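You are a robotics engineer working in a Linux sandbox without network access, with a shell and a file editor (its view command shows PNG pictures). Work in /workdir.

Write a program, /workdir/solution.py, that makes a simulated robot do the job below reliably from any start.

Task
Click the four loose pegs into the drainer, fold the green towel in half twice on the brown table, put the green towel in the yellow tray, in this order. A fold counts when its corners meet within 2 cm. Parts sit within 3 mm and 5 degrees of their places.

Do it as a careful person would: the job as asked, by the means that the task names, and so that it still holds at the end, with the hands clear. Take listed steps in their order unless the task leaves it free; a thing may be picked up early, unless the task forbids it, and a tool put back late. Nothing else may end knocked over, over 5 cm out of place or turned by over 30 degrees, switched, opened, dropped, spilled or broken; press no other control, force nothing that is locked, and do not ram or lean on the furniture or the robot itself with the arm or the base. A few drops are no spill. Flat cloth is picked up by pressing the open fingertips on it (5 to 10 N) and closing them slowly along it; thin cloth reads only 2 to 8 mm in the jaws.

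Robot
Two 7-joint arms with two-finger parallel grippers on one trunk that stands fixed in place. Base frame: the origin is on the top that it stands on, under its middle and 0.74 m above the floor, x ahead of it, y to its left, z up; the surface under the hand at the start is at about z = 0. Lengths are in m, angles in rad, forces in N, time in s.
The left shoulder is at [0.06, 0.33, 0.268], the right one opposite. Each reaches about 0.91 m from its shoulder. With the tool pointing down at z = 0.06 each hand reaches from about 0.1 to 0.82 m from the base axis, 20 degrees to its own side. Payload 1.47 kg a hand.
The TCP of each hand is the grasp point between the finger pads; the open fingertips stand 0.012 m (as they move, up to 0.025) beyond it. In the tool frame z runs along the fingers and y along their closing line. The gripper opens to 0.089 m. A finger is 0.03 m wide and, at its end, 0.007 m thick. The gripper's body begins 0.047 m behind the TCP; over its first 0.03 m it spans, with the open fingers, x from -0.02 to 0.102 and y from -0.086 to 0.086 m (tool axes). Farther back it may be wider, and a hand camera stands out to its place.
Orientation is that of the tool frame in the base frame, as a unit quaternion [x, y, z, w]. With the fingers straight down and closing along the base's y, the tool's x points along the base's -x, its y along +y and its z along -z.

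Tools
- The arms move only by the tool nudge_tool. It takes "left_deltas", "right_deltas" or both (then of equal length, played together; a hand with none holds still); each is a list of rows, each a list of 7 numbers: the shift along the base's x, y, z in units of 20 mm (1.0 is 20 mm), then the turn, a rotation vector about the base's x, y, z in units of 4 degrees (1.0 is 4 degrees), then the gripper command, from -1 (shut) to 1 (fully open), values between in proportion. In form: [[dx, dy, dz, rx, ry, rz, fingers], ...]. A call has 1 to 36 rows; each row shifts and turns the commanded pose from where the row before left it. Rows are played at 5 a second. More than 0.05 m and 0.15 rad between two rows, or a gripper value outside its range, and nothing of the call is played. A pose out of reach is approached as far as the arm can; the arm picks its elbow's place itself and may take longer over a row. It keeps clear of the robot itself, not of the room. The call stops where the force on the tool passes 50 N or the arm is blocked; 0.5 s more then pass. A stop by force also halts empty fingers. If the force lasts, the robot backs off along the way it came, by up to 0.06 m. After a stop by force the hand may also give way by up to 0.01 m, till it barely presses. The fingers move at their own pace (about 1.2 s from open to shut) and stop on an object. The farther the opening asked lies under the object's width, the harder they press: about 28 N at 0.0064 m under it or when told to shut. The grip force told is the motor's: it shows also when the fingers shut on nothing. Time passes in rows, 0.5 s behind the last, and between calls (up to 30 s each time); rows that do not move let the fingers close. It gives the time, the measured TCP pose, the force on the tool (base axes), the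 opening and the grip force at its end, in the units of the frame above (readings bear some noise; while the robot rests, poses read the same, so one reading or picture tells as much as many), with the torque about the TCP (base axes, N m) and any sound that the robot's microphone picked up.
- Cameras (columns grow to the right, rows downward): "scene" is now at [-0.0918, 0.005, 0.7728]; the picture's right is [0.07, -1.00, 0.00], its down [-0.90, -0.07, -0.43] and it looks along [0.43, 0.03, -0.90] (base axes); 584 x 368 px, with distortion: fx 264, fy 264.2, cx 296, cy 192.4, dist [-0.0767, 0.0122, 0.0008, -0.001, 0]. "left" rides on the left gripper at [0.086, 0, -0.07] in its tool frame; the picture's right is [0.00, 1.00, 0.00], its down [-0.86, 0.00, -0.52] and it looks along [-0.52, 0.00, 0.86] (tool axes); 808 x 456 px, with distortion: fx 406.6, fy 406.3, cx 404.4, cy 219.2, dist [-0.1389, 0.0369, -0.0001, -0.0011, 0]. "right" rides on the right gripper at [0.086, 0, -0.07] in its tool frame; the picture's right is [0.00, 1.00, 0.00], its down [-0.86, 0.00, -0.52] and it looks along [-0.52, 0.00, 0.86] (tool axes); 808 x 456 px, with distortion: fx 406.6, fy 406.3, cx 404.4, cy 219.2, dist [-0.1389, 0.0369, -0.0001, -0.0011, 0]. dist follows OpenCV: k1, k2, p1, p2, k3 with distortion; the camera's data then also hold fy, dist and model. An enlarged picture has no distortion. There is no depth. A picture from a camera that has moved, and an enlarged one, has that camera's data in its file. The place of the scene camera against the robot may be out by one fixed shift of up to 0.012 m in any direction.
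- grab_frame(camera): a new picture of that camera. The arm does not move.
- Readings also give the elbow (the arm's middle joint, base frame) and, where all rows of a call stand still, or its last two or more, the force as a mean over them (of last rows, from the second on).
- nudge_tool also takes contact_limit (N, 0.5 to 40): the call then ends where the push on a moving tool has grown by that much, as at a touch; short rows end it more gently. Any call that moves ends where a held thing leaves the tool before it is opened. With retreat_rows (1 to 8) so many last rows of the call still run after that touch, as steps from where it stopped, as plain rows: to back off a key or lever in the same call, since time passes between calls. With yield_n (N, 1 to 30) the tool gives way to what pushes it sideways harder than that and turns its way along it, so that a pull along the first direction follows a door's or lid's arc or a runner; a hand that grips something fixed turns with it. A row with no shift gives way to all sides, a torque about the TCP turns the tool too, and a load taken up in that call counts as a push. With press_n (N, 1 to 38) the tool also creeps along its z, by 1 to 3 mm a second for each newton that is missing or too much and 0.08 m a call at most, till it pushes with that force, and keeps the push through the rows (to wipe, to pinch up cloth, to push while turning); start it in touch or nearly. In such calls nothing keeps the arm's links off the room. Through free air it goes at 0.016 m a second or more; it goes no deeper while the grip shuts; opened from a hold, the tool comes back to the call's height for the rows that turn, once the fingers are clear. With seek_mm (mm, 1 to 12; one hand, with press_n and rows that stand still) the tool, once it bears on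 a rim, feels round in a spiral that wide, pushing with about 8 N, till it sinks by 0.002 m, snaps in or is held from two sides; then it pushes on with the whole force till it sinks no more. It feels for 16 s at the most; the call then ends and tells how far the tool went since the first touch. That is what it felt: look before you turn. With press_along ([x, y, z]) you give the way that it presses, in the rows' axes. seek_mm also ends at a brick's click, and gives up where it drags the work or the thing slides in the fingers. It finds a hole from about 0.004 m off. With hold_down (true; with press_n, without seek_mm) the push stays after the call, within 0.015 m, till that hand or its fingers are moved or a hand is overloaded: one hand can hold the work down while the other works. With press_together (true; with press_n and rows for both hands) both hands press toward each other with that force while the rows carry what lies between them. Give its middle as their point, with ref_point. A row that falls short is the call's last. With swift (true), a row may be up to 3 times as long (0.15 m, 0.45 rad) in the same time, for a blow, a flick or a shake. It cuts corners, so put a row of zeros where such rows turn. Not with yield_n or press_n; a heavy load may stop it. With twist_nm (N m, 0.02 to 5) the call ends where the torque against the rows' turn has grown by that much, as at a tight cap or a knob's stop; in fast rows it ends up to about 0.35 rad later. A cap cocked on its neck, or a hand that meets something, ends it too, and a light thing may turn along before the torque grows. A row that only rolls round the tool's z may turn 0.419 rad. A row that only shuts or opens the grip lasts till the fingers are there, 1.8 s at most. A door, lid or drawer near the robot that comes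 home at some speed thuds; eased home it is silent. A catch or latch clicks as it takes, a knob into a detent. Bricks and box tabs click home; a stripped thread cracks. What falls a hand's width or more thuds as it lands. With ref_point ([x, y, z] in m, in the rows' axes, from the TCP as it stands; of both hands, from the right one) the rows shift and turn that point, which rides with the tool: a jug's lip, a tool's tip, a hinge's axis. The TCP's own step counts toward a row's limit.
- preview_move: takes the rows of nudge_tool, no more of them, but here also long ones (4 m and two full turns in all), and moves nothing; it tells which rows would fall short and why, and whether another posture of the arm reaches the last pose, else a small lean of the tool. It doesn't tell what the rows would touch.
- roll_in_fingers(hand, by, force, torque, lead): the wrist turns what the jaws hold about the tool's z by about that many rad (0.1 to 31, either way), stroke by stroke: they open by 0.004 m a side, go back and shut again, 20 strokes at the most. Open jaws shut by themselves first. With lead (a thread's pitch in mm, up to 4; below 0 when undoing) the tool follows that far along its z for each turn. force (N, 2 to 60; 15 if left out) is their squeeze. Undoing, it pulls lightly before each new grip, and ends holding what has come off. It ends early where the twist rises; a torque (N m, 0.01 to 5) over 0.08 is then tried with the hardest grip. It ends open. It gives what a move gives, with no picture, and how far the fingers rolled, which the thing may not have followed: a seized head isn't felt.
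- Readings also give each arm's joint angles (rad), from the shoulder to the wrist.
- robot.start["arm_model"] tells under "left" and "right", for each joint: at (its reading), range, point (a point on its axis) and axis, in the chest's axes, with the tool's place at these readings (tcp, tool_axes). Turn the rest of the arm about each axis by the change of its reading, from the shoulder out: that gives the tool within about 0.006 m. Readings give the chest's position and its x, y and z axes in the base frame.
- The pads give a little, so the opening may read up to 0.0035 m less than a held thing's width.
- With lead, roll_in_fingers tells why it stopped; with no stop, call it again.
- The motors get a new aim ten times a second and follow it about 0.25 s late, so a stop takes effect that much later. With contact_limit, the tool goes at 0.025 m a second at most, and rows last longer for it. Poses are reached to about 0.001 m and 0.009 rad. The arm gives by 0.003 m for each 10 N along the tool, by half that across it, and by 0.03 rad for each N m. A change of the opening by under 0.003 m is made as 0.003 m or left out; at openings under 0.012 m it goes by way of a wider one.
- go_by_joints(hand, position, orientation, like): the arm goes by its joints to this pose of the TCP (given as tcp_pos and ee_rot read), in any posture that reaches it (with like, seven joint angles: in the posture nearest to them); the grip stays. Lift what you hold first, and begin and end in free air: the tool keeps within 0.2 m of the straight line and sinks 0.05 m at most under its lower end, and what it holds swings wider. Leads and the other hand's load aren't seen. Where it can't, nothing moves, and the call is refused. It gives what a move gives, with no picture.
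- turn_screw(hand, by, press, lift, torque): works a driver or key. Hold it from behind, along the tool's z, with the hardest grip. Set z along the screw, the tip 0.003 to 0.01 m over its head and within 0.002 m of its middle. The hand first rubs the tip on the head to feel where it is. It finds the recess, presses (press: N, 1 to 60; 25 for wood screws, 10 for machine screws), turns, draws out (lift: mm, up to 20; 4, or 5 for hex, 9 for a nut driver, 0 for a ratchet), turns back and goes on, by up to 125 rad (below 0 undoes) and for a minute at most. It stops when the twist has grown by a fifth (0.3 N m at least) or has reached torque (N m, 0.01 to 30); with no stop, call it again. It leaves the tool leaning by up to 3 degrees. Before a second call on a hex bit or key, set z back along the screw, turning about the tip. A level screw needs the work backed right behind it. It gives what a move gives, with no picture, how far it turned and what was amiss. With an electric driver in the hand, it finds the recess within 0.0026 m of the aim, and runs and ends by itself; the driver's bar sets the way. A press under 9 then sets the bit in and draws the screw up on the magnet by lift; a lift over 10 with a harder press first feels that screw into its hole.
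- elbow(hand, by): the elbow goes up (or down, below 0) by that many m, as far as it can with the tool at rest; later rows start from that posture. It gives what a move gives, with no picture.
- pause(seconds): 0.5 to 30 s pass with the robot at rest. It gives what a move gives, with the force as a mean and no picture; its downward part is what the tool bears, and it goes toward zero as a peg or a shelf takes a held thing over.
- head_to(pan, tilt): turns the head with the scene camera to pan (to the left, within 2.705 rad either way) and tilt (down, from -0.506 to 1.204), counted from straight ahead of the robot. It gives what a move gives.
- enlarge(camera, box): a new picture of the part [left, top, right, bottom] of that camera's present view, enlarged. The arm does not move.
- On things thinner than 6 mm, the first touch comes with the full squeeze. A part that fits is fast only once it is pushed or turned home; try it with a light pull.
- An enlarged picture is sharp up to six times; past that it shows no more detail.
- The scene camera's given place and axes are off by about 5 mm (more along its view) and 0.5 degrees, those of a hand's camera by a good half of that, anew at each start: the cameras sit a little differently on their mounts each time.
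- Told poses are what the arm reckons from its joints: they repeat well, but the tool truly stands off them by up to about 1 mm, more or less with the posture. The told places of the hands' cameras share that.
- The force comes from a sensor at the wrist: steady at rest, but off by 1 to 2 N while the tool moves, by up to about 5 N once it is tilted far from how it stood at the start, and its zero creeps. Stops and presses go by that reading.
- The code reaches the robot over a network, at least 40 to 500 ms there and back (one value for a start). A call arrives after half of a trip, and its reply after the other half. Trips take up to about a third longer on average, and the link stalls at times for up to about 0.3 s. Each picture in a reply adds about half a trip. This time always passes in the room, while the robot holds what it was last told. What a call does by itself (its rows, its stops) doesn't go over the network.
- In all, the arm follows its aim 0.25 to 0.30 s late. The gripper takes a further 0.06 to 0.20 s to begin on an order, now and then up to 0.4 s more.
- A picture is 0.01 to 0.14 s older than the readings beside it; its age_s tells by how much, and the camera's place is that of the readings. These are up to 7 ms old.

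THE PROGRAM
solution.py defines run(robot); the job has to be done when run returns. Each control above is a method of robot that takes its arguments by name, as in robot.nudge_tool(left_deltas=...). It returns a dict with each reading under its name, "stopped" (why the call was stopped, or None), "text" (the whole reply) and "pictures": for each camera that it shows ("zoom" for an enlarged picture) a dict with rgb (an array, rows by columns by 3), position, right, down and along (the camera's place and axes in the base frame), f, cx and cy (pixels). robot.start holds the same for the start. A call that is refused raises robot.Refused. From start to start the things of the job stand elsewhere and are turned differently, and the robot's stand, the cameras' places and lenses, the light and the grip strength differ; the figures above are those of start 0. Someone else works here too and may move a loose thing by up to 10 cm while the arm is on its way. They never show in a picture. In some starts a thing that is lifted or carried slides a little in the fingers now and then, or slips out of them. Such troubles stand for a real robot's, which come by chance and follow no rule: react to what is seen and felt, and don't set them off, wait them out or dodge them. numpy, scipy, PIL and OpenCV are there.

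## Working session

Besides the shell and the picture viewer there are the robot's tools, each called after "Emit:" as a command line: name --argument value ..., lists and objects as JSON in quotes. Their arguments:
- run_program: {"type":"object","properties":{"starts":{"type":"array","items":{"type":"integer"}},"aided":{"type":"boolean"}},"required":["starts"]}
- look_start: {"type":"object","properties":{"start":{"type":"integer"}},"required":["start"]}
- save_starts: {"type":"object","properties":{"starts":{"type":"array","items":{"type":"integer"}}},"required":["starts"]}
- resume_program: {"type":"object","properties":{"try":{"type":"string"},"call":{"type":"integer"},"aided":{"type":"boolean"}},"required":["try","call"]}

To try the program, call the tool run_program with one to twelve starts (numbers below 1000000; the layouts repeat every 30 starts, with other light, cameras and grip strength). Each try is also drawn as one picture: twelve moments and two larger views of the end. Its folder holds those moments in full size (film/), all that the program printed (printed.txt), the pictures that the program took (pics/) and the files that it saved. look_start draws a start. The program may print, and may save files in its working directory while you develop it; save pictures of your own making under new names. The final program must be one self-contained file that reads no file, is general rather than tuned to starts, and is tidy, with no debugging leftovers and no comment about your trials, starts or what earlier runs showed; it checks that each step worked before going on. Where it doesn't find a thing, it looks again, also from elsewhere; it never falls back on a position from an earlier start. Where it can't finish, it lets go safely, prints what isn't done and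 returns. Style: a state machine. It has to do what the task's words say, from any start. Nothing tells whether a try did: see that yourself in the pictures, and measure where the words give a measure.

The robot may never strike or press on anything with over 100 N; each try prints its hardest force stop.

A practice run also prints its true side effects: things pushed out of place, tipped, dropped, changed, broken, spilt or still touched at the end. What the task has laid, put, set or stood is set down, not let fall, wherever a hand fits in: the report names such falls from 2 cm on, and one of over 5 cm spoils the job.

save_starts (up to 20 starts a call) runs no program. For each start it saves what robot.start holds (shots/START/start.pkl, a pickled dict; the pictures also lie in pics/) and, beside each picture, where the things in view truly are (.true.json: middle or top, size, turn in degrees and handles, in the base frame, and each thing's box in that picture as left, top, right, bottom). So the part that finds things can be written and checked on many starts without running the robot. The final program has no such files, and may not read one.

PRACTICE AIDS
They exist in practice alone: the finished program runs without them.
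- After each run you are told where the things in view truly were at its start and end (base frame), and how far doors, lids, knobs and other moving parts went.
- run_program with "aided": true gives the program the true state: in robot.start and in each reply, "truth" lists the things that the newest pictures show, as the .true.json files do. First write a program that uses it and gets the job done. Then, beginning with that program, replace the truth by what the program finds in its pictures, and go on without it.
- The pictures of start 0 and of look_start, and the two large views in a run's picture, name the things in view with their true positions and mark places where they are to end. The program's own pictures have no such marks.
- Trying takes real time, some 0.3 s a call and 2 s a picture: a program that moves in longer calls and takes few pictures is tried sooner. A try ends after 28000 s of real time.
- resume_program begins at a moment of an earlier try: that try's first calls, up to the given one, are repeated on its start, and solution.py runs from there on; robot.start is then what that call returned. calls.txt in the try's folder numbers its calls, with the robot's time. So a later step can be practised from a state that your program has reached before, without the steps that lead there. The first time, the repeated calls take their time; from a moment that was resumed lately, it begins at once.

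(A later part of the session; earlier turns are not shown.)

```bash
cd /workdir; cat src/40_towel.py src/50_job.py
```

```text
# ---------------------------------------------------------------- seeing the towel
TOWEL = np.array([0.37, 0.26])
STRIPE_PITCH, STRIPE_WIDTH = 0.065, 0.009       # the pale stripes run along the towel's length
# A pinch leaves a crease, and one near a corner would make the corner stand up. So the towel is
# taken by a ridge that meets a short edge this far from the corner, or that points at the corner.
HEM_ALONG, HEM_INSIDE, NOSE_INSIDE = 0.052, 0.016, 0.045
Corner = namedtuple("Corner", "tip inward angle")
Ridge = namedtuple("Ridge", "xy az on_hem")     # az: from the ridge's outer end into the cloth


def disc(radius):
    cells = int(round(radius))
    return cv2.getStructuringElement(cv2.MORPH_ELLIPSE, (2 * cells + 1, 2 * cells + 1))


class Cloth:
    """The towel's outline on the table as one view shows it: its green, and the pale stripes next to that."""

    def __init__(self, view, low, high, step=0.0015, z=0.002):
        self.grid = grid = Grid(low, high, step)
        pixels = view.project(grid.level(z))
        self.seen = view.shows(pixels, 1)
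        red, green, blue = (sample(plane, pixels) for plane in view.colours)
        tint = (green - red) / (green + red + 10)
        core = (tint > 0.06) & (green > 1.08 * blue) & (green > 22)
        core = cv2.morphologyEx(core.astype(np.uint8), cv2.MORPH_OPEN, disc(0.002 / step))
        beyond = cv2.distanceTransform(1 - core, cv2.DIST_L2, 3) * step
        wood = tint[(beyond < 0.06) & (tint < -0.06) & (blue > 0.35 * green)]
        pale = (tint > (0.52 * np.median(wood) if wood.size else -0.06)) & (blue > 0.52 * green) & (green > 45)
        mask = (core | (pale & (beyond < 0.016))).astype(np.uint8)
        mask = cv2.morphologyEx(cv2.morphologyEx(mask, cv2.MORPH_CLOSE, disc(0.002 / step)), cv2.MORPH_OPEN, disc(1))
        outline = max(cv2.findContours(mask, cv2.RETR_EXTERNAL, cv2.CHAIN_APPROX_NONE)[0], key=cv2.contourArea,
                      default=np.zeros((1, 1, 2), np.int32))
        self.mask = cv2.drawContours(np.zeros_like(mask), [outline], 0, 1, cv2.FILLED)
        plain = np.median(tint[core > 0]) if core.any() else 1.0
        self.stripes = (np.clip(1.4 - 2 * tint / plain, 0, 1) * self.mask).astype(np.float32)
        self.cells = outline[:, 0]
        self.outline = grid.place(self.cells)
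        self.true_edge = ndimage.binary_erosion(self.seen, iterations=3)[self.cells[:, 1], self.cells[:, 0]]
        self.area = self.mask.sum() * step ** 2

    def covers(self, xy):
        return sample(self.mask, self.grid.cell(xy)) > 0

    def box(self):
        """The smallest rectangle round the outline, its longer side first and pointing to the left."""
        centre, size, angle = cv2.minAreaRect(self.outline.astype(np.float32))
        return Box(np.array(centre), np.radians(angle + 90 * (size[1] > size[0])) % np.pi, np.sort(size)[::-1])

    def corners(self, radius=0.03, widest=np.radians(150)):
        """The outline's corners, the sharpest first."""
        kernel = disc(radius / self.grid.step).astype(np.float32)
        offsets = np.arange(len(kernel), dtype=np.float32) - len(kernel) // 2
        columns, rows = self.cells.T

        def summed(weights, image):
            return cv2.filter2D(image.astype(np.float32), -1, weights, borderType=cv2.BORDER_CONSTANT)[rows, columns]

        angles = 2 * np.pi * summed(kernel / kernel.sum(), self.mask | ~self.seen)
        inward = np.arctan2(summed(kernel * offsets[:, None], self.mask), summed(kernel * offsets, self.mask))
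        found = []
        for k in np.argsort(angles)[:np.sum(angles < widest)]:
            near = np.linalg.norm(self.outline - self.outline[k], axis=1) < 0.6 * radius
            if angles[k] <= angles[near].min() and not near[found].any():
                found.append(k)
        return [Corner(self.outline[k], float(inward[k]), float(angles[k])) for k in found]

    def edge(self, start, along, inward, band, reach=0.025):
        """How far inward of a line the outline runs, over a band along the line; nan if it isn't seen there."""
        points = self.outline[self.true_edge] - start
        run, depth = points @ along, points @ inward
        depth = depth[(run > band[0]) & (run < band[1]) & (np.abs(depth) < reach)]
        return float(np.median(depth)) if len(depth) * self.grid.step > 0.4 * (band[1] - band[0]) else np.nan

    def profile(self, image, start, along, inward, runs, depths):
        """For each run along a line: a map's mean over the depths inward of it."""
        places = start + np.asarray(runs)[:, None, None] * along + np.asarray(depths)[:, None] * inward
        return sample(image.astype(np.float32), self.grid.cell(places)).mean(1)

    def hem_ridge(self, corner):
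        """The ridge on a corner's short edge, if that lies flat and free up to its first stripe; else None."""
        index = np.linalg.norm(self.outline - corner.tip, axis=1).argmin()
        runs = np.arange(-0.04, 0.09, 0.001)
        for way in (1, -1):
            points = self.outline[(index + way * np.arange(1 + len(self.outline) // 2)) % len(self.outline)]
            away = np.maximum.accumulate(np.linalg.norm(points - points[0], axis=1))
            part = points[(away > 0.022) & (away < 0.078)]
            if len(part) < 10:
                continue
            _, spreads, (along, _) = np.linalg.svd(part - part.mean(0), full_matrices=False)
            along = along * np.sign(along @ (part[-1] - points[0]))
            inward = across(along) * np.sign(across(along) @ direction(corner.inward))
            start = part.mean(0) + along * ((points[0] - part.mean(0)) @ along)
            pale = self.profile(self.stripes, start, along, inward, runs, np.linspace(0.006, 0.036, 11))
            pale = ndimage.uniform_filter1d(pale, 5)
            stripe = runs[np.argmax(pale * (runs > 0.03) * (runs < 0.082))]
            between = (runs > stripe - 0.045) & (runs < stripe - 0.012)
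            covered = self.profile(self.mask, start, along, inward, runs, np.linspace(0.028, 0.04, 5)) > 0.5
            if (spreads[1] / np.sqrt(len(part)) < 0.002 and np.interp(stripe, runs, pale) > 0.65
                    and pale[between].mean() < 0.2 and covered[between].all()):
                width = np.clip(stripe - runs[covered][0], *(STRIPE_PITCH + np.array([-0.5, 0.5]) * STRIPE_WIDTH))
                return Ridge(start + (stripe - width + HEM_ALONG) * along + HEM_INSIDE * inward, heading(inward), True)
        return None

    def nose_ridge(self, corner):
        """A ridge that points at a corner, in the middle of the cloth behind it."""
        offsets = self.grid.xy[self.mask > 0] - corner.tip
        behind = offsets[np.abs(np.linalg.norm(offsets, axis=1) - NOSE_INSIDE) < 0.01]
        inward = unit(behind.mean(0)) if len(behind) else direction(corner.inward)
        return Ridge(corner.tip + NOSE_INSIDE * inward, heading(inward), False)

    def ridge(self, corner):
        return self.hem_ridge(corner) or self.nose_ridge(corner)
# ---------------------------------------------------------------- the job: looking round
def lookout(hand, x=0.42, y=0.28):
    return Pose(np.array([x, y * SIDE[hand], 0.38]), 0.0, np.radians([12, 0]))


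class Worker:
    """What all states share: the arms, what has been found, and looking round."""

    def __init__(self, robot):
        self.arms = Arms(robot)
        self.table = self.tray = self.drainer = self.block = self.head_view = None
        self.calibrated = set()

    def begin(self):
        for hand in sorted(HANDS, key=lambda hand: -abs(self.arms.place(hand)[1])):
            self.arms.take_posture(hand, lookout(hand))
        self.arms.call("head_to", pan=0.0, tilt=1.12)
        return self.survey

    def calibrated_look(self, hand):
        """A picture with the fingers open, which also tells how the camera sits if that isn't known yet."""
        arms = self.arms
        picture = arms.picture(hand)
        mount = None if hand in self.calibrated else find_mount(View(picture))
        if mount is not None:
            arms.mount[hand] = mount
            self.calibrated.add(hand)
        return hand_view(picture, arms.place(hand), arms.mount[hand])

    def look_round(self, x=0.42, y=0.28):
        """Pictures of the whole table from both hands, with open and with shut fingers, and from the head."""
        arms = self.arms
        for hand in HANDS:
            if distance(arms.place(hand), lookout(hand, x, y).p) > 0.01 or arms.opening(hand) < 0.085:
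                arms.swing_to(hand, lookout(hand, x, y), opening=MAX_OPENING)
        arms.grip({hand: MAX_OPENING for hand in HANDS})
        views = [self.calibrated_look(hand) for hand in HANDS]
        arms.grip({hand: 0.012 for hand in HANDS})
        return views + [arms.look(camera) for camera in (*HANDS, "scene")]

    def note_drainer(self, drainer):
        """Keeps the drainer's pose, its sockets numbered as before."""
        if self.drainer is not None and abs(wrap(drainer.yaw - self.drainer.yaw)) > np.pi / 2:
            drainer = drainer._replace(yaw=drainer.yaw + np.pi)
        self.drainer = drainer

    def survey_things(self):
        """Finds the table and what stands on it, looking again from elsewhere if something is missed."""
        for spot in ((0.42, 0.28), (0.36, 0.17), (0.40, 0.38)):
            views = self.look_round(*spot)
            self.table = self.table or find_table(views)
            tray, drainer = find_tray(views, self.table), find_drainer(views[:-1], self.table)
            if tray and drainer:
                self.tray, self.head_view = tray, views[-1]
                self.note_drainer(drainer)
                return views
        raise Setback("the tray or the drainer was not found")
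```

```bash
cd /workdir; cat src/58_room.py src/60_spread.py
```

```text
# ---------------------------------------------------------------- the job: room for the towel
CLEAR_Z = 0.19              # at this height the fingers clear the drainer's pegs
PATCH = np.array([0.28, 0.45])      # the free table that the towel needs
RIM_GRIP_Z, RIM_OPENING = 0.036, 0.026


def spread_over(box):
    return box.place(box.size * np.array(list(itertools.product(np.linspace(-0.5, 0.5, 13), repeat=2))))


class RoomMaker(Worker):
    """Chooses a free patch of table for the towel; slides the tray out of it and, later, back."""

    def __init__(self, robot):
        super().__init__(robot)
        self.far = self.mid = self.tray_home = None

    def spot(self, ahead, left, z):
        """A place counted from the middle of the patch's far edge."""
        return np.array([self.far + ahead, self.mid + left, z])

    def park(self, *hands):
        """Takes empty hands up and out of the head's view of the patch."""
        arms = self.arms
        rests = {hand: easy(hand, (0.36, SIDE[hand] * max(SIDE[hand] * self.mid + 0.38, 0.22), 0.26), 0.0) for hand in hands}
        ways = {hand: self.route(hand, rest) for hand, rest in rests.items() if distance(arms.place(hand), rest.p) > 0.01}
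        if ways:
            arms.travel(ways)
        for hand in hands:
            if abs(arms.reading[hand + "_joint angles"][2]) > 0.5:
                note("posture", hand, arms.reading[hand + "_joint angles"])
                arms.take_posture(hand, rests[hand])

    def route(self, hand, goal):
        """A way over everything that stands on the table, to a pose or, if that is low, to above it."""
        start, end = (pose if pose.p[2] > CLEAR_Z else easy(hand, at(pose.p, CLEAR_Z), pose.az)
                      for pose in (self.arms.pose(hand), goal))
        return [start] + swing(hand, start, end, 4)

    def tray_hand(self):
        return "left" if self.tray.centre[1] > self.drainer.centre[1] else "right"

    def tray_place(self, patch):
        """The nearest place for the tray that is outside the patch and handy for its arm; or None."""
        base, outline = BASE[self.tray_hand()], spread_over(self.tray)
        shifts = sorted(itertools.product(np.arange(0, 0.16, 0.015), SIDE[self.tray_hand()] * np.arange(0, 0.36, 0.015)),
                        key=lambda shift: np.hypot(*shift))
        for shift in np.array(shifts):
            moved = self.tray._replace(centre=self.tray.centre + shift)
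            if (patch.outside(outline + shift).min() > 0 and distance(moved.centre, base) > 0.268
                    and self.table.outside(outline + shift).max() < 0.03
                    and (not shift.any() or moved.outside(base) > 0.085)):
                return moved
        return None

    def make_room(self):
        self.far = min(self.table.centre[0] + TABLE_SIZE[0] / 2 - 0.045, 0.44)
        fixed = np.concatenate([spread_over(box) for box in (self.drainer, self.block)])
        plans = []
        for mid in np.arange(-0.33, 0.335, 0.01):
            patch = Box(np.array([self.far - 0.11, mid]), 0.0, PATCH)
            between = (mid - self.drainer.centre[1]) * SIDE[self.tray_hand()] > 0
            place = between and patch.outside(fixed).min() > 0 and self.tray_place(patch)
            if place:
                slide = distance(place.centre, self.tray.centre)
                elbow_room = min(patch.outside(spread_over(self.drainer)).min(), 0.015)
                plans.append((abs(mid) + 0.3 * slide + 0.08 * (slide > 0) - 3 * elbow_room, mid, place))
        if not plans:
            raise Setback("there is no room for the towel")
        _, self.mid, place = min(plans, key=lambda plan: plan[0])
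        note("plan", self.far, self.mid, "tray", self.tray.centre, "->", place.centre)
        if distance(place.centre, self.tray.centre) > 0:
            self.slide_tray(place.centre)
        return self.take_corner

    def look_at_tray(self):
        """Finds the tray afresh with the hand's camera; gives the view."""
        hand = self.tray_hand()
        for outward in (0.08, 0.14):
            place = self.tray.centre + outward * direction(radial(hand, self.tray.centre))
            place[1] = np.clip(place[1], *(self.table.centre[1] + np.array([-0.55, 0.55])))
            self.arms.go(hand, *self.route(hand, easy(hand, at(place, 0.33))), opening=MAX_OPENING)
            view = self.arms.look(hand)
            tray = find_tray([view], self.table)
            if tray:
                self.tray = tray
                return view
        raise Setback("the tray is no longer where it was")

    def slide_tray(self, goal):
        """Takes the tray by its rim, where the towel is not in the way, and slides it to the goal."""
        arms, hand = self.arms, self.tray_hand()
        view = self.look_at_tray()
        self.tray_home = self.tray_home or self.tray
        shift = goal - self.tray.centre
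        way = [np.zeros(2), shift * ((1, 0) if shift[0] > 0 else (0, 1)), shift]
        towel = Cloth(view, self.tray.centre - 0.24, self.tray.centre + 0.24, 0.002, z=0.012)
        grips = []
        for axis, sign, share, turn in itertools.product((0, 1), (-1, 1), (-0.25, 0.0, 0.25), (-1, 1)):
            xy = self.tray.place((TRAY_SIZE - 0.004) * np.roll((sign / 2, share), axis))
            az = self.tray.yaw + (axis + turn) * np.pi / 2
            reaches = [distance(xy + step, BASE[hand]) for step in way]
            twist = max(abs(wrap(az - radial(hand, xy + step))) for step in way)
            ends = [Box(xy + step, az, None).place([(0.105, 0.0), (0.0, 0.07), (0.0, -0.07)]) for step in way]
            if 0.225 < min(reaches) and max(reaches) < 0.66 and twist < 2.1 and self.has_room(np.concatenate(ends)):
                free = np.linalg.norm(towel.outline - xy, axis=1).min() * (-1 if towel.covers(xy) else 1)
                grips.append((min(free, 0.04) - 0.01 * abs(share) - 0.002 * twist, xy, az))
        if not grips:
            raise Setback("the tray's rim cannot be reached")
        _, xy, az = max(grips, key=lambda grip: grip[0])
        arms.go(hand, easy(hand, at(xy, 0.15), az), Pose(at(xy, 0.06), az), opening=RIM_OPENING)
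        if arms.go(hand, Pose(at(xy, RIM_GRIP_Z), az), contact_limit=5):
            raise Setback("the fingers met something at the tray's rim")
        arms.grip({hand: 0.0})
        note("rim", xy, az, arms.opening(hand), arms.force(hand))
        if not 0.0005 < arms.opening(hand) < 0.008:
            raise Setback("the fingers missed the tray's rim")
        arms.go(hand, *(Pose(at(xy + step, RIM_GRIP_Z + 0.001), az) for step in way[1:]), step=0.012)
        note("slid", arms.force(hand))
        arms.grip({hand: RIM_OPENING})
        arms.go(hand, arms.shifted(hand, 0.1 * UP), step=0.03)
        self.tray = self.tray._replace(centre=goal)
        self.look_at_tray()
        note("tray now", self.tray.centre - goal, self.tray.yaw)
        if distance(self.tray.centre, goal) > 0.02:
            raise Setback("the tray did not follow")

    def has_room(self, points):
        """Whether parts of a low hand may be there: clear of the drainer's pegs and of walls behind the table."""
        return (self.drainer._replace(size=RACK_SIZE).outside(points).min() > 0 and points[:, 0].max() < 0.59
                and np.abs(points[:, 1] - self.table.centre[1]).max() < TABLE_SIZE[1] / 2)
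# ---------------------------------------------------------------- the job: spreading the towel
TOWEL = np.array([0.37, 0.26])
TIPS = 0.025                # the shut fingertips stand this far below the TCP
HOVER_Z, HANG_Z = 0.12, 0.475
Grip = namedtuple("Grip", "depth opening lean anchored", defaults=(1.0,))     # depth: from the cloth's edge to the inner finger
GENTLE = 0.007              # the opening that holds a bunch of layers without knotting them
CORNER_TURN = np.radians(45)
MAST = Box(np.zeros(2), 0.0, np.array([0.15, 0.08]))
ROUGH = [Grip(0.045, 0.05, 2.0, 0.0), Grip(0.04, 0.052, 4.0)]
DEEP = Grip(0.05, 0.06, 6.0)


class Spreader(RoomMaker):
    """The states that get the crumpled towel flat, by moving one hand after the other to its free corners."""

    def __init__(self, robot):
        super().__init__(robot)
        self.holder = None      # the hand that has held the towel for longer
        self.splay = 0.0        # how far the two hands that hold it turn their cameras toward each other

    @property
    def lead(self):
        """The hand whose arm stands nearer to the patch."""
        return "left" if self.mid > 0 else "right"

    def abreast(self, ahead, span, z):
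        """Both hands side by side, turned toward each other as far as there is room between them."""
        turn = min(self.splay, np.interp(span, (0.16, 0.28), (0, 1.9)))
        ahead = min(ahead, 0.605 - 0.102 * max(np.cos(turn), 0.6) - self.far)
        poses = {hand: easy(hand, self.spot(ahead, SIDE[hand] * span / 2, z), -SIDE[hand] * turn) for hand in HANDS}
        return {hand: pose._replace(p=pose.p - at(TIPS * pose.lean, 0.0)) for hand, pose in poses.items()}

    def together(self, *stages, **options):
        self.arms.raise_elbows()
        return self.arms.travel({hand: [stage[hand] for stage in stages] for hand in HANDS}, **options)

    def span(self):
        return distance(*(self.arms.place(hand) for hand in HANDS))

    def overview(self, whole_table=False):
        """The towel as the head sees it."""
        low, high = (((0.0, -0.6), (0.68, 0.7)) if whole_table else
                     (self.spot(-0.31, -0.27, 0.0)[:2], self.spot(0.10, 0.27, 0.0)[:2]))
        bounds = at(list(itertools.product(*zip(low, high))), 0.0)
        return Cloth(self.arms.enlarge("scene", self.head_view, bounds, 4), low, high)

    def close_look(self, hand, near, reach=0.09):
        return Cloth(self.arms.look(hand), near - reach, near + reach, 0.001)

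    # pinching
    def hand_fits(self, hand, xy, az, opening):
        """Whether the hand can stand on the table there."""
        frame, other = Box(xy, az, None), self.arms.pose(OTHER[hand])
        body = frame.place([(0.105, 0.025), (0.105, -0.025), (0.0, 0.07), (0.0, -0.07), (-0.04, 0.0)])
        tips = frame.place(list(itertools.product((-0.016, 0.016), np.linspace(-1, 1, 15) * (opening / 2 + 0.008))))
        return (0.215 < distance(xy, BASE[hand]) < 0.70 and abs(wrap(az - radial(hand, xy))) < np.radians(135)
                and self.has_room(body) and MAST.outside(body).min() > 0.02
                and min(np.linalg.norm(body - point[:2], axis=1).min() for point in (other.p, BASE[OTHER[hand]])) > 0.11
                and self.table.outside(tips).max() < 0.015 and np.abs(self.tray.outside(tips) + 0.002).min() > 0.004
                and min(box.outside(tips).min() for box in (self.block, self.drainer)) > 0.002)

    def pinch_pose(self, hand, corner, grip=DEEP):
        """The hand closing along a corner's middle line, its camera on a side where there is room; or None.

        It leans so that the outer finger sweeps the table while the inner one rests on the cloth."""
        xy = corner.tip + (grip.depth - grip.opening / 2) * direction(corner.inward)
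        handy = radial(hand, xy) - 0.5 * SIDE[hand]
        for az in sorted(corner.inward + np.array([-1, 1]) * np.pi / 2, key=lambda az: abs(wrap(az - handy))):
            if self.hand_fits(hand, xy, az, grip.opening):
                return Pose(at(xy, TIPS), az, np.radians(grip.lean) * direction(corner.inward))
        return None

    def holds(self, hand):
        return self.arms.asked[hand] < 0.02 and self.arms.opening(hand) > 0.0012

    def firm_up(self, hand):
        """Shuts a gentle grip in which only a thin part of the towel lies."""
        if self.arms.asked[hand] == GENTLE and self.arms.opening(hand) < GENTLE + 0.001:
            self.arms.grip({hand: 0.0})

    def let_go(self, *hands):
        self.arms.grip({hand: 0.05 for hand in hands})

    def set_down(self, towards):
        """Opens hands that rest on the towel, keeping still the finger on the side where the towel lies."""
        self.arms.ease_fingers(towards, np.linspace(0.005, 0.054, 8))

    def hover(self, hand, pose, opening):
        way = self.route(hand, pose) if distance(self.arms.place(hand)[:2], pose.p[:2]) > 0.05 else []
        self.arms.go(hand, *way, pose._replace(p=at(pose.p, HOVER_Z)), opening=opening)

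    def touch_down(self, hand, pose, opening):
        self.arms.go(hand, *(pose._replace(p=at(pose.p, z)) for z in (0.08, 0.05)), step=0.03, opening=opening)
        self.arms.go(hand, pose._replace(p=at(pose.p, 0.012)), contact_limit=4, slack=0.02)

    def nip(self, hand, pose, grip, gently=False):
        """Presses the open fingertips on the cloth and closes them slowly; tells whether they hold it."""
        arms = self.arms
        self.touch_down(hand, pose, grip.opening)
        felt = [arms.place(hand)[2]]
        arms.ease_fingers({hand: grip.anchored * unit(pose.lean)}, [*np.arange(grip.opening, 0.0125, -0.005), GENTLE],
                          press_n=8, press_along=[0, 0, -1])
        felt += [arms.opening(hand), arms.squeeze(hand)]
        for rise in (0.005, 0.03, 0.04):
            if arms.asked[hand] == GENTLE:
                with contextlib.suppress(Slipped):
                    arms.go(hand, arms.shifted(hand, rise * UP), step=0.02, slack=0.02)
                felt += [arms.opening(hand)]
                self.firm_up(hand) if gently else arms.grip({hand: 0.0})
        note("pinched", hand, tuple(grip), felt, arms.place(hand), "w", arms.opening(hand))
        return self.holds(hand)

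    def pinch(self, hand, corner, grips=None):
        """Pinches a corner of the towel after a close look at it, deeper after a miss; gives the grip, or None."""
        gently = grips is None
        for grip in grips or (ROUGH[np.random.randint(2)], DEEP, DEEP):
            pose = self.pinch_pose(hand, corner, grip)
            if pose is None or not self.arms.reachable({hand: [*self.route(hand, pose), pose]}):
                note("unreachable", hand, pose and tuple(pose), self.arms.reading["text"][:300])
                break
            self.hover(hand, pose, grip.opening)
            near = [c for c in self.close_look(hand, corner.tip).corners()
                    if distance(c.tip, corner.tip) < 0.045 and abs(wrap(c.inward - corner.inward)) < 1.0]
            corner = min(near, key=lambda c: distance(c.tip, corner.tip) + 0.003 * c.flaw, default=None)
            note("corner", hand, corner and tuple(corner), true_near(corner))
            pose = corner and self.pinch_pose(hand, corner, grip)
            if pose is None:
                break
            if self.nip(hand, pose, grip, gently):
                return grip
            self.let_go(hand)
        return None

    def check_holds(self, *hands):
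        for hand in hands:
            self.firm_up(hand)
            if not self.holds(hand):
                raise Slipped("the towel slipped out")

    # states
    def take_corner(self):
        """Takes the towel, as it lies, by what looks most like one of its corners."""
        self.park(*HANDS)
        cloth = self.overview(whole_table=True)
        note_truth(self.arms)
        choices = sorted(itertools.product(cloth.corners(), HANDS), key=lambda choice: 0.08 * choice[0].flaw
                         - 4 * distance(choice[0].tip, cloth.outline.mean(0)) + 0.6 * (choice[1] != self.lead))
        for corner, hand in [choice for choice in choices if self.pinch_pose(choice[1], choice[0])][:4]:
            if self.pinch(hand, corner):
                self.holder = hand
                return self.lift_towel
            self.park(hand)
        raise Setback("no corner of the towel could be pinched")

    def in_lane(self, hand, along, z):
        """A pose over the lane that crosses the patch toward the leading hand's side."""
        place = self.spot(-0.06, along * SIDE[self.lead], z)
        place[1] = np.clip(place[1], BASE[hand][1] - 0.6, BASE[hand][1] + 0.6)
        return easy(hand, place)

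    def lift_towel(self):
        arms, hand = self.arms, self.holder
        start, end = arms.pose(hand), self.in_lane(hand, -0.17, 0.42)
        arms.go(hand, easy(hand, at(start.p + (end.p - start.p) / 3, 0.38), start.az), step=0.025)
        self.check_holds(hand)
        arms.raise_elbows()
        return self.take_tail if hand == self.lead else self.lay_out

    def lay_out(self):
        """Lays the towel down at full length, where the leading hand can take it."""
        arms, hand = self.arms, self.holder
        arms.swing_to(hand, self.in_lane(hand, -0.19, 0.44), step=0.03)
        arms.go(hand, *(self.in_lane(hand, *point) for point in ((-0.09, 0.31), (0.18, 0.11), (0.19, 0.06))), step=0.03)
        self.let_go(hand)
        return self.take_corner

    def take_tail(self):
        """The hanging towel ends in one of its corners: trails that on to the table and pinches it."""
        arms, holder, picker = self.arms, self.lead, OTHER[self.lead]
        arms.swing_to(holder, self.in_lane(holder, -0.19, HANG_Z), step=0.03)
        arms.go(holder, self.in_lane(holder, 0.08, 0.33), self.in_lane(holder, 0.23, 0.21), step=0.03)
        self.check_holds(holder)
        tails = [c for c in self.overview().corners() if self.pinch_pose(picker, c)]
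        note_truth(arms)
        tail = min(tails, key=lambda c: SIDE[holder] * c.tip[1] + 0.006 * c.flaw, default=None)
        if not (tail and self.pinch(picker, tail)):
            raise Setback("the towel's tail could not be pinched")
        self.splay = CORNER_TURN
        return self.open_up

    def stretch(self):
        """Lifts the towel between both hands and draws it taut; gives their span."""
        self.together(self.abreast(-0.06, np.clip(self.span(), 0.18, 0.27), 0.33))
        self.together(self.abreast(-0.06, 0.43, 0.33), contact_limit=2)
        note("stretch", self.span(), [self.arms.opening(h) for h in HANDS])
        self.check_holds(*HANDS)
        return self.span()

    def trail(self, span, hang, *then):
        """Lets the towel's lower part down on the patch, drawing it along so that nothing is tucked under."""
        self.together(self.abreast(-0.03, span, hang + 0.07), self.abreast(0.09, span, hang + 0.055), step=0.03)
        self.together(*(self.abreast(ahead, span, z) for ahead, z in
                        ((0.09, hang + 0.04), (-0.03, hang - 0.02), (-0.17, hang - 0.115), *then)), step=0.025)
        self.check_holds(*HANDS)

    def ends_straight(self, cloth):
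        """Whether the towel's far side, between the hands, is one straight edge."""
        rows = np.abs(cloth.grid.xy[:, 0, 1] - self.mid) < 0.085
        far = np.where(cloth.mask[rows], cloth.grid.xy[rows, :, 0], 0.0).max(1)
        line = np.polyfit(cloth.grid.xy[rows, 0, 1], far, 1)
        bend = np.abs(far - np.polyval(line, cloth.grid.xy[rows, 0, 1])).max()
        note("straight", far.min() - self.far, line[0], bend)
        return far.min() > self.far - 0.05 and abs(line[0]) < 0.3 and bend < 0.012

    def open_up(self):
        """Trails the taut towel on to the patch; unless it is open then, one hand moves to a free corner."""
        span = self.stretch() - 0.01
        self.trail(span, np.interp(span, (0.21, 0.30, 0.39), (0.35, 0.24, 0.225)), (-0.17, 0.11))
        cloth = self.overview()
        note_truth(self.arms)
        note("ears", [tuple(c) for c in cloth.corners() if c.tip[0] > self.far - 0.09])
        if self.ends_straight(cloth) and span > 0.275:
            self.splay = np.radians(105)
            self.together(self.abreast(-0.21, span, 0.07), self.abreast(-0.225, span, 0.042), step=0.02, slack=0.02)
            note("laid", [self.arms.place(h) for h in HANDS])
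            self.set_down({hand: direction(SIDE[hand] * (np.pi / 2 - self.splay)) for hand in HANDS})
            return self.take_edge
        ears = [c for c in cloth.corners() if abs(wrap(c.inward - np.pi)) < 1.2 and c.tip[0] > self.far - 0.085]

        def doubt(ear, picker):
            due = self.holder if span < 0.365 else "left" if ear.tip[1] > self.mid else "right"
            return 0.012 * ear.flaw - ear.tip[0] + 0.1 * (picker != due)

        choices = [(ear, picker) for ear in ears for picker in HANDS if self.pinch_pose(picker, ear)]
        if not choices:
            raise Setback("no corner of the towel lies free")
        ear, picker = min(choices, key=lambda choice: doubt(*choice))
        self.let_go(picker)
        self.holder = OTHER[picker]
        if not self.pinch(picker, ear):
            raise Setback("the towel's free corner could not be pinched")
        self.splay = np.pi / 2
        return self.open_up
```

```bash
cd /workdir; cat src/65_fold.py src/90_run.py src/55_pegs.py; cat dev/x_a.py dev/x_cloth.py dev/rec.py
```

```text
# ---------------------------------------------------------------- the job: folding the towel
ASTRIDE = (0.044, 0.074)    # the openings for pinching up the first and the second fold's line
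FOLD_EDGE = Grip(0.036, 0.05, 6.0)
LAID_Z = 0.036
# From a hanging fold's touch-down to its place: the share of the way that is left, and the share of the height.
TRAILING = ((1.0, 1.0), (0.72, 0.82), (0.42, 0.52), (0.15, 0.16), (0.0, 0.0))


class Folder(Spreader):
    """The states that fold the towel twice, each time lifting it by the fold's line, and lay it in the tray."""

    def lying_box(self):
        """The towel as the head sees it, and the rectangle round it with its long side pointing left."""
        self.park(*HANDS)
        cloth = self.overview()
        box = cloth.box()
        note_truth(self.arms)
        note("box", tuple(box), cloth.area)
        return cloth, box._replace(yaw=box.yaw % np.pi)

    def look_down(self, hand, xy, az, z):
        self.arms.go(hand, *self.route(hand, easy(hand, at(xy, z), az)), easy(hand, at(xy, z), az), opening=ASTRIDE[0])
        return self.close_look(hand, xy, 0.23)

    def halfway(self, cloth, xy, az, band, length):
        """The place near xy, on a line across az, that lies midway between the towel's two sides."""
        frame = Box(xy, az - np.pi / 2, None)
        sides = cloth.sides(frame, *band)
        note("sides", sides)
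        if sides is None or abs(np.ptp(sides) - length) > 0.022:
            raise Setback("the towel does not lie as it should")
        return frame.place((sides.mean(), 0.0))

    def pinch_line(self, poses, opening):
        """Pinches up a ridge between fingers that both rest on the towel."""
        arms = self.arms
        for hand, pose in poses.items():
            self.touch_down(hand, pose, opening)
        arms.ease_fingers({hand: np.zeros(2) for hand in poses}, [*np.arange(opening, 0.0115, -0.004), GENTLE],
                          press_n=10, press_along=[0, 0, -1])
        note("gentle", [arms.opening(h) for h in poses])
        with contextlib.suppress(Slipped):
            arms.travel({hand: [arms.shifted(hand, 0.004 * UP)] for hand in poses}, slack=0.02)
        arms.grip({hand: 0.0 for hand in poses})
        note("nipped", [(arms.place(h), arms.opening(h)) for h in poses])
        self.check_holds(*poses)

    @staticmethod
    def trailing(end, back, hang, drag):
        """Places for a hand that lays what hangs from it down behind itself."""
        run, top = hang - TIPS + drag, hang + 0.004
        return [at(end + (run + 0.03) * back, top + 0.04), at(end + (run + 0.03) * back, top + 0.012),
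                *(at(end + left * run * back, LAID_Z + high * (top - LAID_Z)) for left, high in TRAILING)]

    def fold_once(self):
        arms = self.arms
        _, flat = self.lying_box()
        places = {}
        for hand in HANDS:
            az = flat.yaw + np.pi * (hand == "left")
            end = flat.centre - TOWEL[0] / 2 * direction(az)
            cloth = self.look_down(hand, end, az, 0.17)
            frame = Box(self.halfway(cloth, end, az, (0.03, 0.075), TOWEL[1]), az, None)
            inward, aside = frame.local(cloth.outline).T
            places[hand] = frame.place((np.median(inward[(np.abs(aside) < 0.015) & (inward < 0.05)]) + 0.016, 0.0))
        line = places["left"] - places["right"]
        half = np.linalg.norm(line) / 2 * np.array([0.0, 1.0, 0.0])
        self.pinch_line({hand: Pose(at(places[hand], TIPS), heading(-SIDE[hand] * line)) for hand in HANDS}, ASTRIDE[0])
        self.together({hand: easy(hand, at(places[hand], 0.17), heading(-SIDE[hand] * line)) for hand in HANDS}, step=0.015)
        end, back = (self.spot(-0.14, 0.0, 0.0)[:2], direction(0.0)) if CASE == "B" else (self.spot(0.0, 0.0, 0.0)[:2], direction(np.pi))
        way = [{hand: easy(hand, place + SIDE[hand] * half, -SIDE[hand] * np.pi / 2) for hand in HANDS}
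               for place in self.trailing(end, back, TOWEL[1] / 2 + 0.013, 0.06)]
        self.together(way[0], step=0.02)
        arms.look("left")
        note_truth(arms)
        self.together(*way[1:], step=0.012)
        self.set_down({hand: back for hand in HANDS})
        return self.fold_twice

    def fold_twice(self):
        arms, hand = self.arms, self.lead
        _, strip = self.lying_box()
        az = strip.yaw - np.pi / 2
        cloth = self.look_down(hand, strip.centre + 0.02 * direction(az), az, 0.22)
        middle = self.halfway(cloth, strip.centre, az, (-0.035, 0.035), TOWEL[0])
        middle = middle + OFFSET * direction(az)
        self.pinch_line({hand: Pose(at(middle, TIPS), az)}, ASTRIDE[1])
        arms.look(hand)
        note_truth(arms)
        arms.go(hand, easy(hand, at(middle, 0.23), az), step=0.015)
        back = np.array([0.0, -SIDE[self.tray_hand()]])
        end = self.spot(-0.09, 0.0, 0.0)[:2] - 0.11 * back
        way = [easy(hand, place, 0.0) for place in self.trailing(end, back, TOWEL[0] / 2 + 0.013, 0.06)]
        arms.go(hand, way[0], step=0.02)
        arms.look("scene")
        note_truth(arms)
        way = [pose._replace(lean=pose.lean + np.radians(lean) * back, p=pose.p - sink * UP) for pose, lean, sink in
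               zip(way, (0, 0, 5, 15, 30, 40, 45), (0, 0, 0, 0, 0.003, 0.008, 0.01))]
        arms.go(hand, *way[1:], step=0.012)
        arms.look(hand)
        note_truth(arms)
        arms.grip({hand: 0.016})
        arms.go(hand, arms.shifted(hand, at(-0.03 * back, 0.022)), arms.shifted(hand, at(-0.04 * back, 0.08)), step=0.01)
        return self.carry

    def carry(self):
        """Takes the folded towel by its last fold and trails it into the tray."""
        arms, hand = self.arms, self.tray_hand()
        self.park(OTHER[hand])
        self.look_at_tray()
        _, packet = self.lying_box()
        back = -SIDE[hand] * direction(packet.yaw)
        frame = Box(packet.centre - packet.size[0] / 2 * back, heading(back), None)
        inward, aside = frame.local(self.look_down(hand, frame.centre, packet.yaw - np.pi / 2, 0.17).outline).T
        edge = Corner(frame.place((np.median(inward[(np.abs(aside) < 0.02) & (inward < 0.05)]), 0.0)), frame.yaw, 0.0)
        pose = self.pinch_pose(hand, edge, FOLD_EDGE)
        if not (pose and self.nip(hand, pose, FOLD_EDGE)):
            raise Setback("the folded towel could not be pinched")
        arms.go(hand, *(easy(hand, at(pose.p[:2] + run * back, z), pose.az) for run, z in
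                        ((0.02, 0.09), (0.07, 0.17), (0.12, 0.27))), step=0.02)
        self.overview()
        note_truth(arms)
        ways = [[easy(hand, place + TRAY_FLOOR * UP, pose.az + yaw - frame.yaw) for place in
                 self.trailing(self.tray.centre - 0.072 * direction(yaw), direction(yaw), TOWEL[0] / 2 + 0.013, 0.0)]
                for yaw in (self.tray.yaw, self.tray.yaw + np.pi)]
        way = min(ways, key=lambda way: max(abs(wrap(pose.az - radial(hand, pose.p))) for pose in way))
        arms.swing_to(hand, way[0]._replace(p=at(way[0].p, 0.27)), step=0.02)
        arms.go(hand, *way, step=0.012)
        arms.look("scene")
        note_truth(arms)
        self.set_down({hand: unit((way[0].p - way[-1].p)[:2])})
        self.park(hand)
        self.look_down(hand, self.tray.centre, radial(hand, self.tray.centre), 0.22)
        note_truth(arms)
        return self.tidy_up

    def tidy_up(self):
        if self.tray_home:
            self.slide_tray(self.tray_home.centre)
        self.park(*HANDS)
        return None
# ---------------------------------------------------------------- the state machine
class Job(PegWorker):
    setbacks = 0

    def again(self, state, why):
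        note("AGAIN", why)
        self.setbacks += 1
        return state if self.setbacks < 4 else None

    def pegs_done(self):
        print("pegs done")
        return None

    def work(self, state):
        while state:
            note("state", state.__name__)
            try:
                state = state()
            except Setback as setback:
                print("setback:", setback)
                note("SETBACK", setback)
                self.setbacks += 1
                if self.arms.opening(self.hand or "left") > 0.005 and self.arms.asked[self.hand or "left"] == 0 or self.setbacks > 1:
                    return
                self.arms.go(self.hand, self.arms.pose(self.hand)._replace(p=at(self.arms.place(self.hand), CARRY_Z)))
                state = self.survey


def run(robot):
    job = Job(robot)
    job.work(job.begin)
# ---------------------------------------------------------------- the job: the pegs
PEG_GRIP = 0.092            # TCP above the collar's underside: the top is held, the hand clears other pegs
CARRY_Z, PEG_OPENING = 0.26, 0.03
PEG_LEANS, PEG_TURNS = np.radians([-15, -7, 0]), np.radians([0, 25, -25, 50, -50, 75, -75, 100, -100])


class PegWorker(Worker):
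    """The states that take the pegs from the block and click them into the drainer."""

    def __init__(self, robot):
        super().__init__(robot)
        self.free_sockets = None
        self.hand, self.lean, self.turn = None, PEG_LEANS[0], 0.0

    def over(self, xy, z, outward=0.0):
        """The peg hand above a place; with no turn its camera is on the far side from the arm's base."""
        az = radial(self.hand, xy) + self.turn
        return Pose(at(xy + outward * direction(az), z), az, self.lean * direction(az))

    def choose_attitude(self, way, leans=None, turns=PEG_TURNS):
        """Sets the first lean and turn with which the hand can go the way."""
        for self.turn, self.lean in itertools.product(turns, [self.lean] if leans is None else leans):
            poses = way()
            if self.arms.reachable({self.hand: swing(self.hand, self.arms.pose(self.hand), poses[0]) + poses[1:]}):
                return poses
        raise Setback("the hand cannot get there")

    def view_from_above(self, xy, z, outward, leans=None, **options):
        self.arms.swing_to(self.hand, *self.choose_attitude(lambda: [self.over(xy, z, outward)], leans), **options)

    def survey(self):
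        views = self.survey_things()
        block, pegs, quality = max((find_block(view, self.table, self.drainer) for view in views),
                                   key=lambda found: found[2])
        if quality < 0.25 or not pegs:
            raise Setback("no peg was found")
        self.block = block
        self.hand = min(HANDS, key=lambda hand: max(distance(BASE[hand], box.centre) for box in (block, self.drainer)))
        return self.fetch_peg if self.free_sockets is not None else self.count_sockets

    def count_sockets(self):
        views = []
        for outward in (0.10, 0.05):
            self.view_from_above(self.drainer.centre, CARRY_Z, outward, PEG_LEANS, opening=MAX_OPENING)
            views.append(self.calibrated_look(self.hand))
        self.follow_drainer(views)
        freeness = [socket_freeness(views, middle) for middle in self.drainer.place(SOCKETS)]
        note("freeness", np.round(freeness, 2))
        self.free_sockets = [k for k, value in enumerate(freeness) if value > 0.5]
        return self.fetch_peg

    def follow_drainer(self, views):
        """Finds the drainer afresh in close pictures; it may have been moved."""
        drainer, score = fit_drainer(views, self.drainer)
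        note("drainer", score, drainer.centre - self.drainer.centre)
        if score < 0.2:
            drainer = find_drainer(views, self.table) or find_drainer([self.arms.look("scene")], self.table)
        if drainer is None:
            raise Setback("the drainer was not found")
        self.note_drainer(drainer)

    def fetch_peg(self):
        arms, hand = self.arms, self.hand
        if not self.free_sockets:
            return self.pegs_done
        self.view_from_above(self.block.centre, 0.21, 0.04, PEG_LEANS, opening=MAX_OPENING)
        block, pegs, quality = find_block(arms.look(hand), self.table, self.drainer)
        note("block", quality, len(pegs))
        if quality < 0.25 or not pegs:
            raise Setback("the block is no longer where it was")
        self.block, peg = block, pegs[0]
        nearest = min(distance(socket, BASE[hand]) for socket in self.drainer.place(SOCKETS[self.free_sockets]))
        arms.asked[hand] = PEG_OPENING
        self.choose_attitude(lambda: [self.over(peg, z) for z in (0.165, BLOCK_TOP + PEG_GRIP - 0.012, CARRY_Z)],
                             PEG_LEANS[:1] if nearest < 0.19 else PEG_LEANS)
        arms.go(hand, self.over(peg, 0.165), step=0.02)
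        peg, score = fit_peg([arms.look(hand)], peg, BLOCK_TOP)
        note("peg", peg, score, np.degrees(self.lean))
        if score < 0.25:
            return self.again(self.fetch_peg, "the peg is no longer where it was")
        if arms.go(hand, self.over(peg, 0.15), self.over(peg, BLOCK_TOP + PEG_GRIP), contact_limit=6):
            raise Setback("the fingers met something above the peg")
        arms.grip({hand: 0.0})
        if not self.holds_peg():
            raise Setback("the fingers missed the peg")
        arms.go(hand, self.over(peg, 0.14), step=0.012)
        arms.go(hand, self.over(peg, CARRY_Z), step=0.03)
        return self.seat_peg

    def holds_peg(self):
        return 0.008 < self.arms.opening(self.hand) < 0.016

    def seat_peg(self):
        arms, hand = self.arms, self.hand
        self.view_from_above(self.drainer.centre, CARRY_Z, 0.07, step=0.035)
        self.follow_drainer([arms.look(hand)])
        socket = self.drainer.place(SOCKETS[self.free_sockets[0]])
        others = np.delete(self.drainer.place(SOCKETS), self.free_sockets, 0) - socket
        sights = direction(radial(hand, socket) + PEG_TURNS)
        hidden = np.any((sights @ others.T > 0) & (sights @ others.T < 0.085) & (np.abs(across(sights) @ others.T) < 0.02), 1)
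        way = self.choose_attitude(lambda: [self.over(socket, z) for z in (CARRY_Z, 0.165, 0.112)],
                                   turns=PEG_TURNS[~hidden])
        arms.go(hand, *way[:2], step=0.03)
        if not self.holds_peg():
            raise Setback("the peg slipped out")
        view = arms.look(hand)
        socket, score = fit_socket(view, socket)
        tcp = arms.place(hand)
        (hang,), _ = climb(lambda hangs: peg_match(view, tcp - hangs * UP), (PEG_GRIP + 0.01,), (0.001,), 3, 15)
        seated = SOCKET_RIM + hang
        note("socket", socket, score, "held", hang, np.degrees(self.turn))
        if score < 0.25:
            arms.go(hand, self.over(tcp[:2], CARRY_Z))
            return self.again(self.seat_peg, "the socket is no longer where it was")
        arms.go(hand, self.over(socket, 0.16), self.over(socket, seated), contact_limit=4)
        arms.heard = ""
        arms.press(hand, 8, 5)
        note("first", arms.place(hand) - at(socket, seated), arms.heard)
        if arms.place(hand)[2] > seated + 0.01:
            arms.press(hand, 10, 4, seek_mm=6)
            socket = arms.place(hand)[:2]
            note("seek", arms.place(hand) - at(socket, seated), arms.heard, arms.reading["text"][:200])
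        shifted = np.zeros(2)
        for force in (17, 24, 30):
            if "snap" in arms.heard:
                break
            drift = socket - arms.place(hand)[:2]
            arms.press(hand, force, 7, drift)
            shifted += drift
            note("press", force, arms.place(hand) - at(socket, seated), arms.heard)
        clicked = "snap" in arms.heard
        arms.press(hand, 1.5, 5, -shifted)
        note("relief", arms.place(hand) - at(socket, seated), arms.force(hand))
        if not clicked:
            raise Setback("the peg did not click")
        self.free_sockets.pop(0)
        arms.grip({hand: PEG_OPENING})
        arms.go(hand, arms.shifted(hand, 0.09 * UP), step=0.03)
        return self.fetch_peg
def reach_out(w): return np.interp(w,(0,.045,.089),(.025,.0215,.012))
class Exp6(Exp3):
    def jaw(self,xy,z,az,lean,d,w,side=1):
        """pose that has the tip of one pad at that place; fingers point toward d at positive lean; side 1: the pad away from d"""
        lean=np.radians(lean); back=np.r_[-np.sin(lean)*d,np.cos(lean)]; upper=np.r_[np.cos(lean)*d,np.sin(lean)]
        return Pose(at(xy,z)+reach_out(w)*back+side*w/2*upper,az,lean*d)
    def steer(self,hand,steps):
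        arms=self.arms; poses=[arms.pose(hand)]+[unwound(hand,p) for p,_ in steps]; turns=[arms.rotation(hand)]+[p.rotation() for p in poses[1:]]
        arms.asked[hand]=steps[-1][1]
        with contextlib.suppress(Slipped):
            arms.play({hand:[[*((b.p-a.p)/ROW_SHIFT),*((s*r.inv()).as_rotvec()/ROW_TURN),arms.fingers(w)] for a,b,r,s,(_,w) in zip(poses,poses[1:],turns,turns[1:],steps)]})
    def fold_once(self):
        arms = self.arms; T=self.tray_hand()
        _, flat = self.lying_box()
        places = {}
        for hand in HANDS:
            az = flat.yaw + np.pi * (hand == "left")
            end = flat.centre - TOWEL[0] / 2 * direction(az)
            cloth = self.look_down(hand, end, az, 0.17)
            frame = Box(self.halfway(cloth, end, az, (0.03, 0.075), TOWEL[1]), az, None)
            inward, aside = frame.local(cloth.outline).T
            places[hand] = frame.place((np.median(inward[(np.abs(aside) < 0.015) & (inward < 0.05)]) + 0.016, 0.0))
        line = places["left"] - places["right"]
        half = np.linalg.norm(line) / 2 * np.array([0.0, 1.0, 0.0])
        self.pinch_line({hand: Pose(at(places[hand], TIPS), heading(-SIDE[hand] * line)) for hand in HANDS}, ASTRIDE[0])
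        self.together({hand: easy(hand, at(places[hand], 0.17), heading(-SIDE[hand] * line)) for hand in HANDS}, step=0.015)
        x=self.far-.14; ys=np.arange(-.6,.6,.001); inside=ys[self.tray.outside(np.c_[0*ys+x+.08,ys])<0]; rim=SIDE[T]*(SIDE[T]*inside).min(); note('rim',rim,tuple(self.tray))
        end, back = np.array([x,rim+SIDE[T]*(P['overhang']-.016-half[1])]), direction(0.0)
        way = [{hand: easy(hand, place + SIDE[hand] * half + (hand==T)*np.array([0,0,.018]), -SIDE[hand] * np.pi / 2) for hand in HANDS}
               for place in self.trailing(end, back, TOWEL[1] / 2 + 0.013, 0.04)]
        self.together(way[0], step=0.02)
        self.together(*way[1:], step=0.012)
        self.set_down({hand: back for hand in HANDS})
        return self.fold_twice
    def fold_twice(self):
        arms=self.arms; hand=self.tray_hand(); self.park(*HANDS); self.overview(); own=_last['own']; note_truth(arms)
        a,b=(own[0]+own[1])[:2]/2,(own[2]+own[3])[:2]/2
        if (a[1]>b[1])!=(SIDE[hand]>0): a,b=b,a
        u=unit(b-a); v=across(u)*-np.sign(across(u)[0]); s=P['s']; a=a+s*v; b=b+s*v; az=heading(-v); L=P['lean']; W=P['open']
        self.look_down(hand,a,az,.15)
        ks=np.arange(-.05,.06,.0005); rim=a+u*ks[self.tray.outside(a+ks[:,None]*u)<0].max(); note('over',(rim-a)@u)
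        q=rim-.006*u
        arms.go(hand,self.jaw(q-.03*u,.08,az,L,u,W),opening=W)
        arms.go(hand,self.jaw(q-.03*u,.012,az,L,u,W),step=.02); self.snap(hand,a)
        arms.go(hand,self.jaw(q,.012,az,L,u,W),step=.008); self.snap(hand,a)
        self.steer(hand,[(self.jaw(q+.006*k**3*u,.012+.014*k,az,L,u,w),w) for k,w in zip(np.linspace(0,1,9)[1:],np.linspace(W,.007,9)[1:])]); arms.grip({hand:0.}); note('w',arms.opening(hand)); self.snap(hand,a)
        A=np.linspace(0,np.pi,13)[1:]; p0,p1=q,b-P['short']*u; R=distance(p0,p1)/2
        way=[self.jaw(p0+(p1-p0)*(1-np.cos(t))/2,np.interp(t,(0,np.pi),(.026,.013))+P['rise']*R*np.sin(t),az,np.interp(t,(0,1.5,2.8),(L,0,-P['end_lean'])),u,.003) for t in A]
        arms.go(hand,*way[:6],step=.015); self.snap(hand,b); arms.go(hand,*way[6:],step=.015); self.snap(hand,b)
        self.steer(hand,[(self.jaw(p1+.03*k*u,.013,az,P['end_lean'],-u,w),w) for k,w in zip(np.linspace(0,1,9),np.linspace(.008,.04,9))]); self.snap(hand,b)
        arms.go(hand,arms.shifted(hand,at(.01*u,.03)),arms.shifted(hand,.09*UP),step=.015); arms.go(hand,Pose(at(b-.04*u,.14),az),opening=MAX_OPENING); self.snap(hand,b)
        return self.carry
    def carry(self):
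        arms, hand = self.arms, self.tray_hand()
        return Folder.carry(self)
P=dict(overhang=.023,s=.05,lean=47,open=.036,depth=.017,rise=.85,short=.017,end_lean=25)
def run(robot):
    j=Exp6(robot); j.go_on(j.restore() if RESUME else j.begin)
import time as _tm, traceback, base64; _t0=_tm.time()
RESUME=None
def _plain(v): return ('Box',tuple(v)) if isinstance(v,Box) else v
class Dev(Job,Folder):
    n=0
    def pegs_done(self): return self.make_room
    def put_down(self):
        for h in HANDS: self.firm_up(h)
        held=[h for h in HANDS if self.holds(h)]
        if len(held)==2: self.together(self.abreast(-.04,min(self.span(),.3),.25),self.abreast(-.15,min(self.span(),.3),.07),step=.03)
        elif held:
            self.holder=held[0]; self.let_go(OTHER[held[0]]); self.park(OTHER[held[0]]); return self.lift_towel
        self.let_go(*HANDS); return self.take_corner
    def dump(self,state):
        d={k:_plain(v) for k,v in self.__dict__.items() if k not in('arms','head_view')}
        with open('states.pkl','ab') as f: _pk.dump(dict(call=_n[2],state=state.__name__,job=d,mount=self.arms.mount,asked=dict(self.arms.asked)),f)
    def restore(self):
        s=_pk.loads(base64.b64decode(RESUME[min(RESUME,key=lambda t:abs(t-self.arms.reading['t']))])); _n[2]=s['call']
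        self.__dict__.update({k:Box(*v[1]) if isinstance(v,tuple) and v[0]=='Box' else v for k,v in s['job'].items()})
        self.arms.mount,self.arms.asked=s['mount'],s['asked']; self.n=0
        self.arms.call('pause',seconds=.5); self.head_view=self.arms.look('scene'); return getattr(self,s['state'])
    def go_on(self,state):
        t0=_n[1]
        while state:
            note('state',state.__name__,int(_tm.time()-_t0)); self.dump(state)
            try: state=state()
            except Setback as s:
                note('SETBACK',s); self.arms.look('scene'); note_truth(self.arms); self.n+=1
                if self.n>4 or self.far is None or state.__name__ in('make_room','carry','tidy_up','fold_twice'): return
                state=self.put_down
            except Exception: note(traceback.format_exc()); return
            if _n[1]-t0>LIMIT and state and state.__name__ not in('fold_once','fold_twice','carry','take_edge','tidy_up'): return
    def survey(self):
        nxt=super().survey()
        return self.make_room if self.table.centre[0]>.25 and SKIP_FLIPPED_PEGS else nxt
SKIP_FLIPPED_PEGS=True; LIMIT=520
def run(robot):
    j=Dev(robot); j.go_on(j.restore() if RESUME else j.begin)
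# development recorder: note() log + every view pickled
import pickle as _pk, os as _os
_log=open('log.txt','w'); _n=[0,0.0,0]
def _fmt(x):
    if isinstance(x,(float,np.floating)): return f'{x:.4g}'
    if isinstance(x,np.ndarray): return np.array2string(x,precision=4,suppress_small=True,separator=',',max_line_width=999).replace(' ','').replace('\n','')
    if isinstance(x,(tuple,list)): return '('+' '.join(_fmt(y) for y in x)+')'
    if isinstance(x,dict): return '{'+' '.join(f'{k}:{_fmt(y)}' for k,y in x.items())+'}'
    return str(x)
def note(*a): print(f'c{_n[2]} t{_n[1]:.0f} v{_n[0]}',*map(_fmt,a),file=_log,flush=True)
_call=Arms.call
def _rec_call(self,control,**kw):
    _n[2]+=1
    r=_call(self,control,**kw); _n[1]=r.get('t',_n[1])
    if r.get('heard') and control!='x': note('heard',r['heard'])
    if r.get('stopped') and 'as much as' not in r['stopped']: note('stopped',r['stopped'])
    if control in('grab_frame','enlarge'):
        _n[0]+=1; cam=kw['camera']; pic=dict(list(r['pictures'].values())[0]); pic['rgb']=cv2.imencode('.jpg',np.ascontiguousarray(pic['rgb']),[cv2.IMWRITE_JPEG_QUALITY,97,cv2.IMWRITE_JPEG_SAMPLING_FACTOR,cv2.IMWRITE_JPEG_SAMPLING_FACTOR_444])[1]
        with open('views.pkl','ab') as f: _pk.dump(dict(n=_n[0],call=_n[2],cam=cam,zoom=control=='enlarge',pic=pic,mount=self.mount.get(cam),tcp={h:self.place(h) for h in HANDS},pose={h:tuple(self.pose(h)) for h in HANDS},w={h:self.opening(h) for h in HANDS},truth=r.get('truth')),f)
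    return r
Arms.call=_rec_call
def own_corners(arms):
    return _last.get('own')
_last={}
_call2=Arms.call
def _truth_call(self,control,**kw):
    r=_call2(self,control,**kw)
    for t in r.get('truth') or []:
        if 'own_corners' in t and control in('grab_frame','enlarge'): _last['own']=np.array(t['own_corners']); _last['t']=t
    return r
Arms.call=_truth_call
def note_truth(arms):
    if 'own' in _last: note('  TRUTH',_last['own'],'open',_last['t'].get('lies_open'),'top',_last['t'].get('top_z'),'tcp',[arms.place(h) for h in HANDS])
def true_near(corner):
    if corner is None or 'own' not in _last: return ''
    d=np.linalg.norm(_last['own'][:,:2]-corner.tip,axis=1); return f'true#{d.argmin()} {d.min()*1000:.0f}mm z{_last["own"][d.argmin(),2]:.3f}'
import time as _tm; _t0=_tm.time()
```

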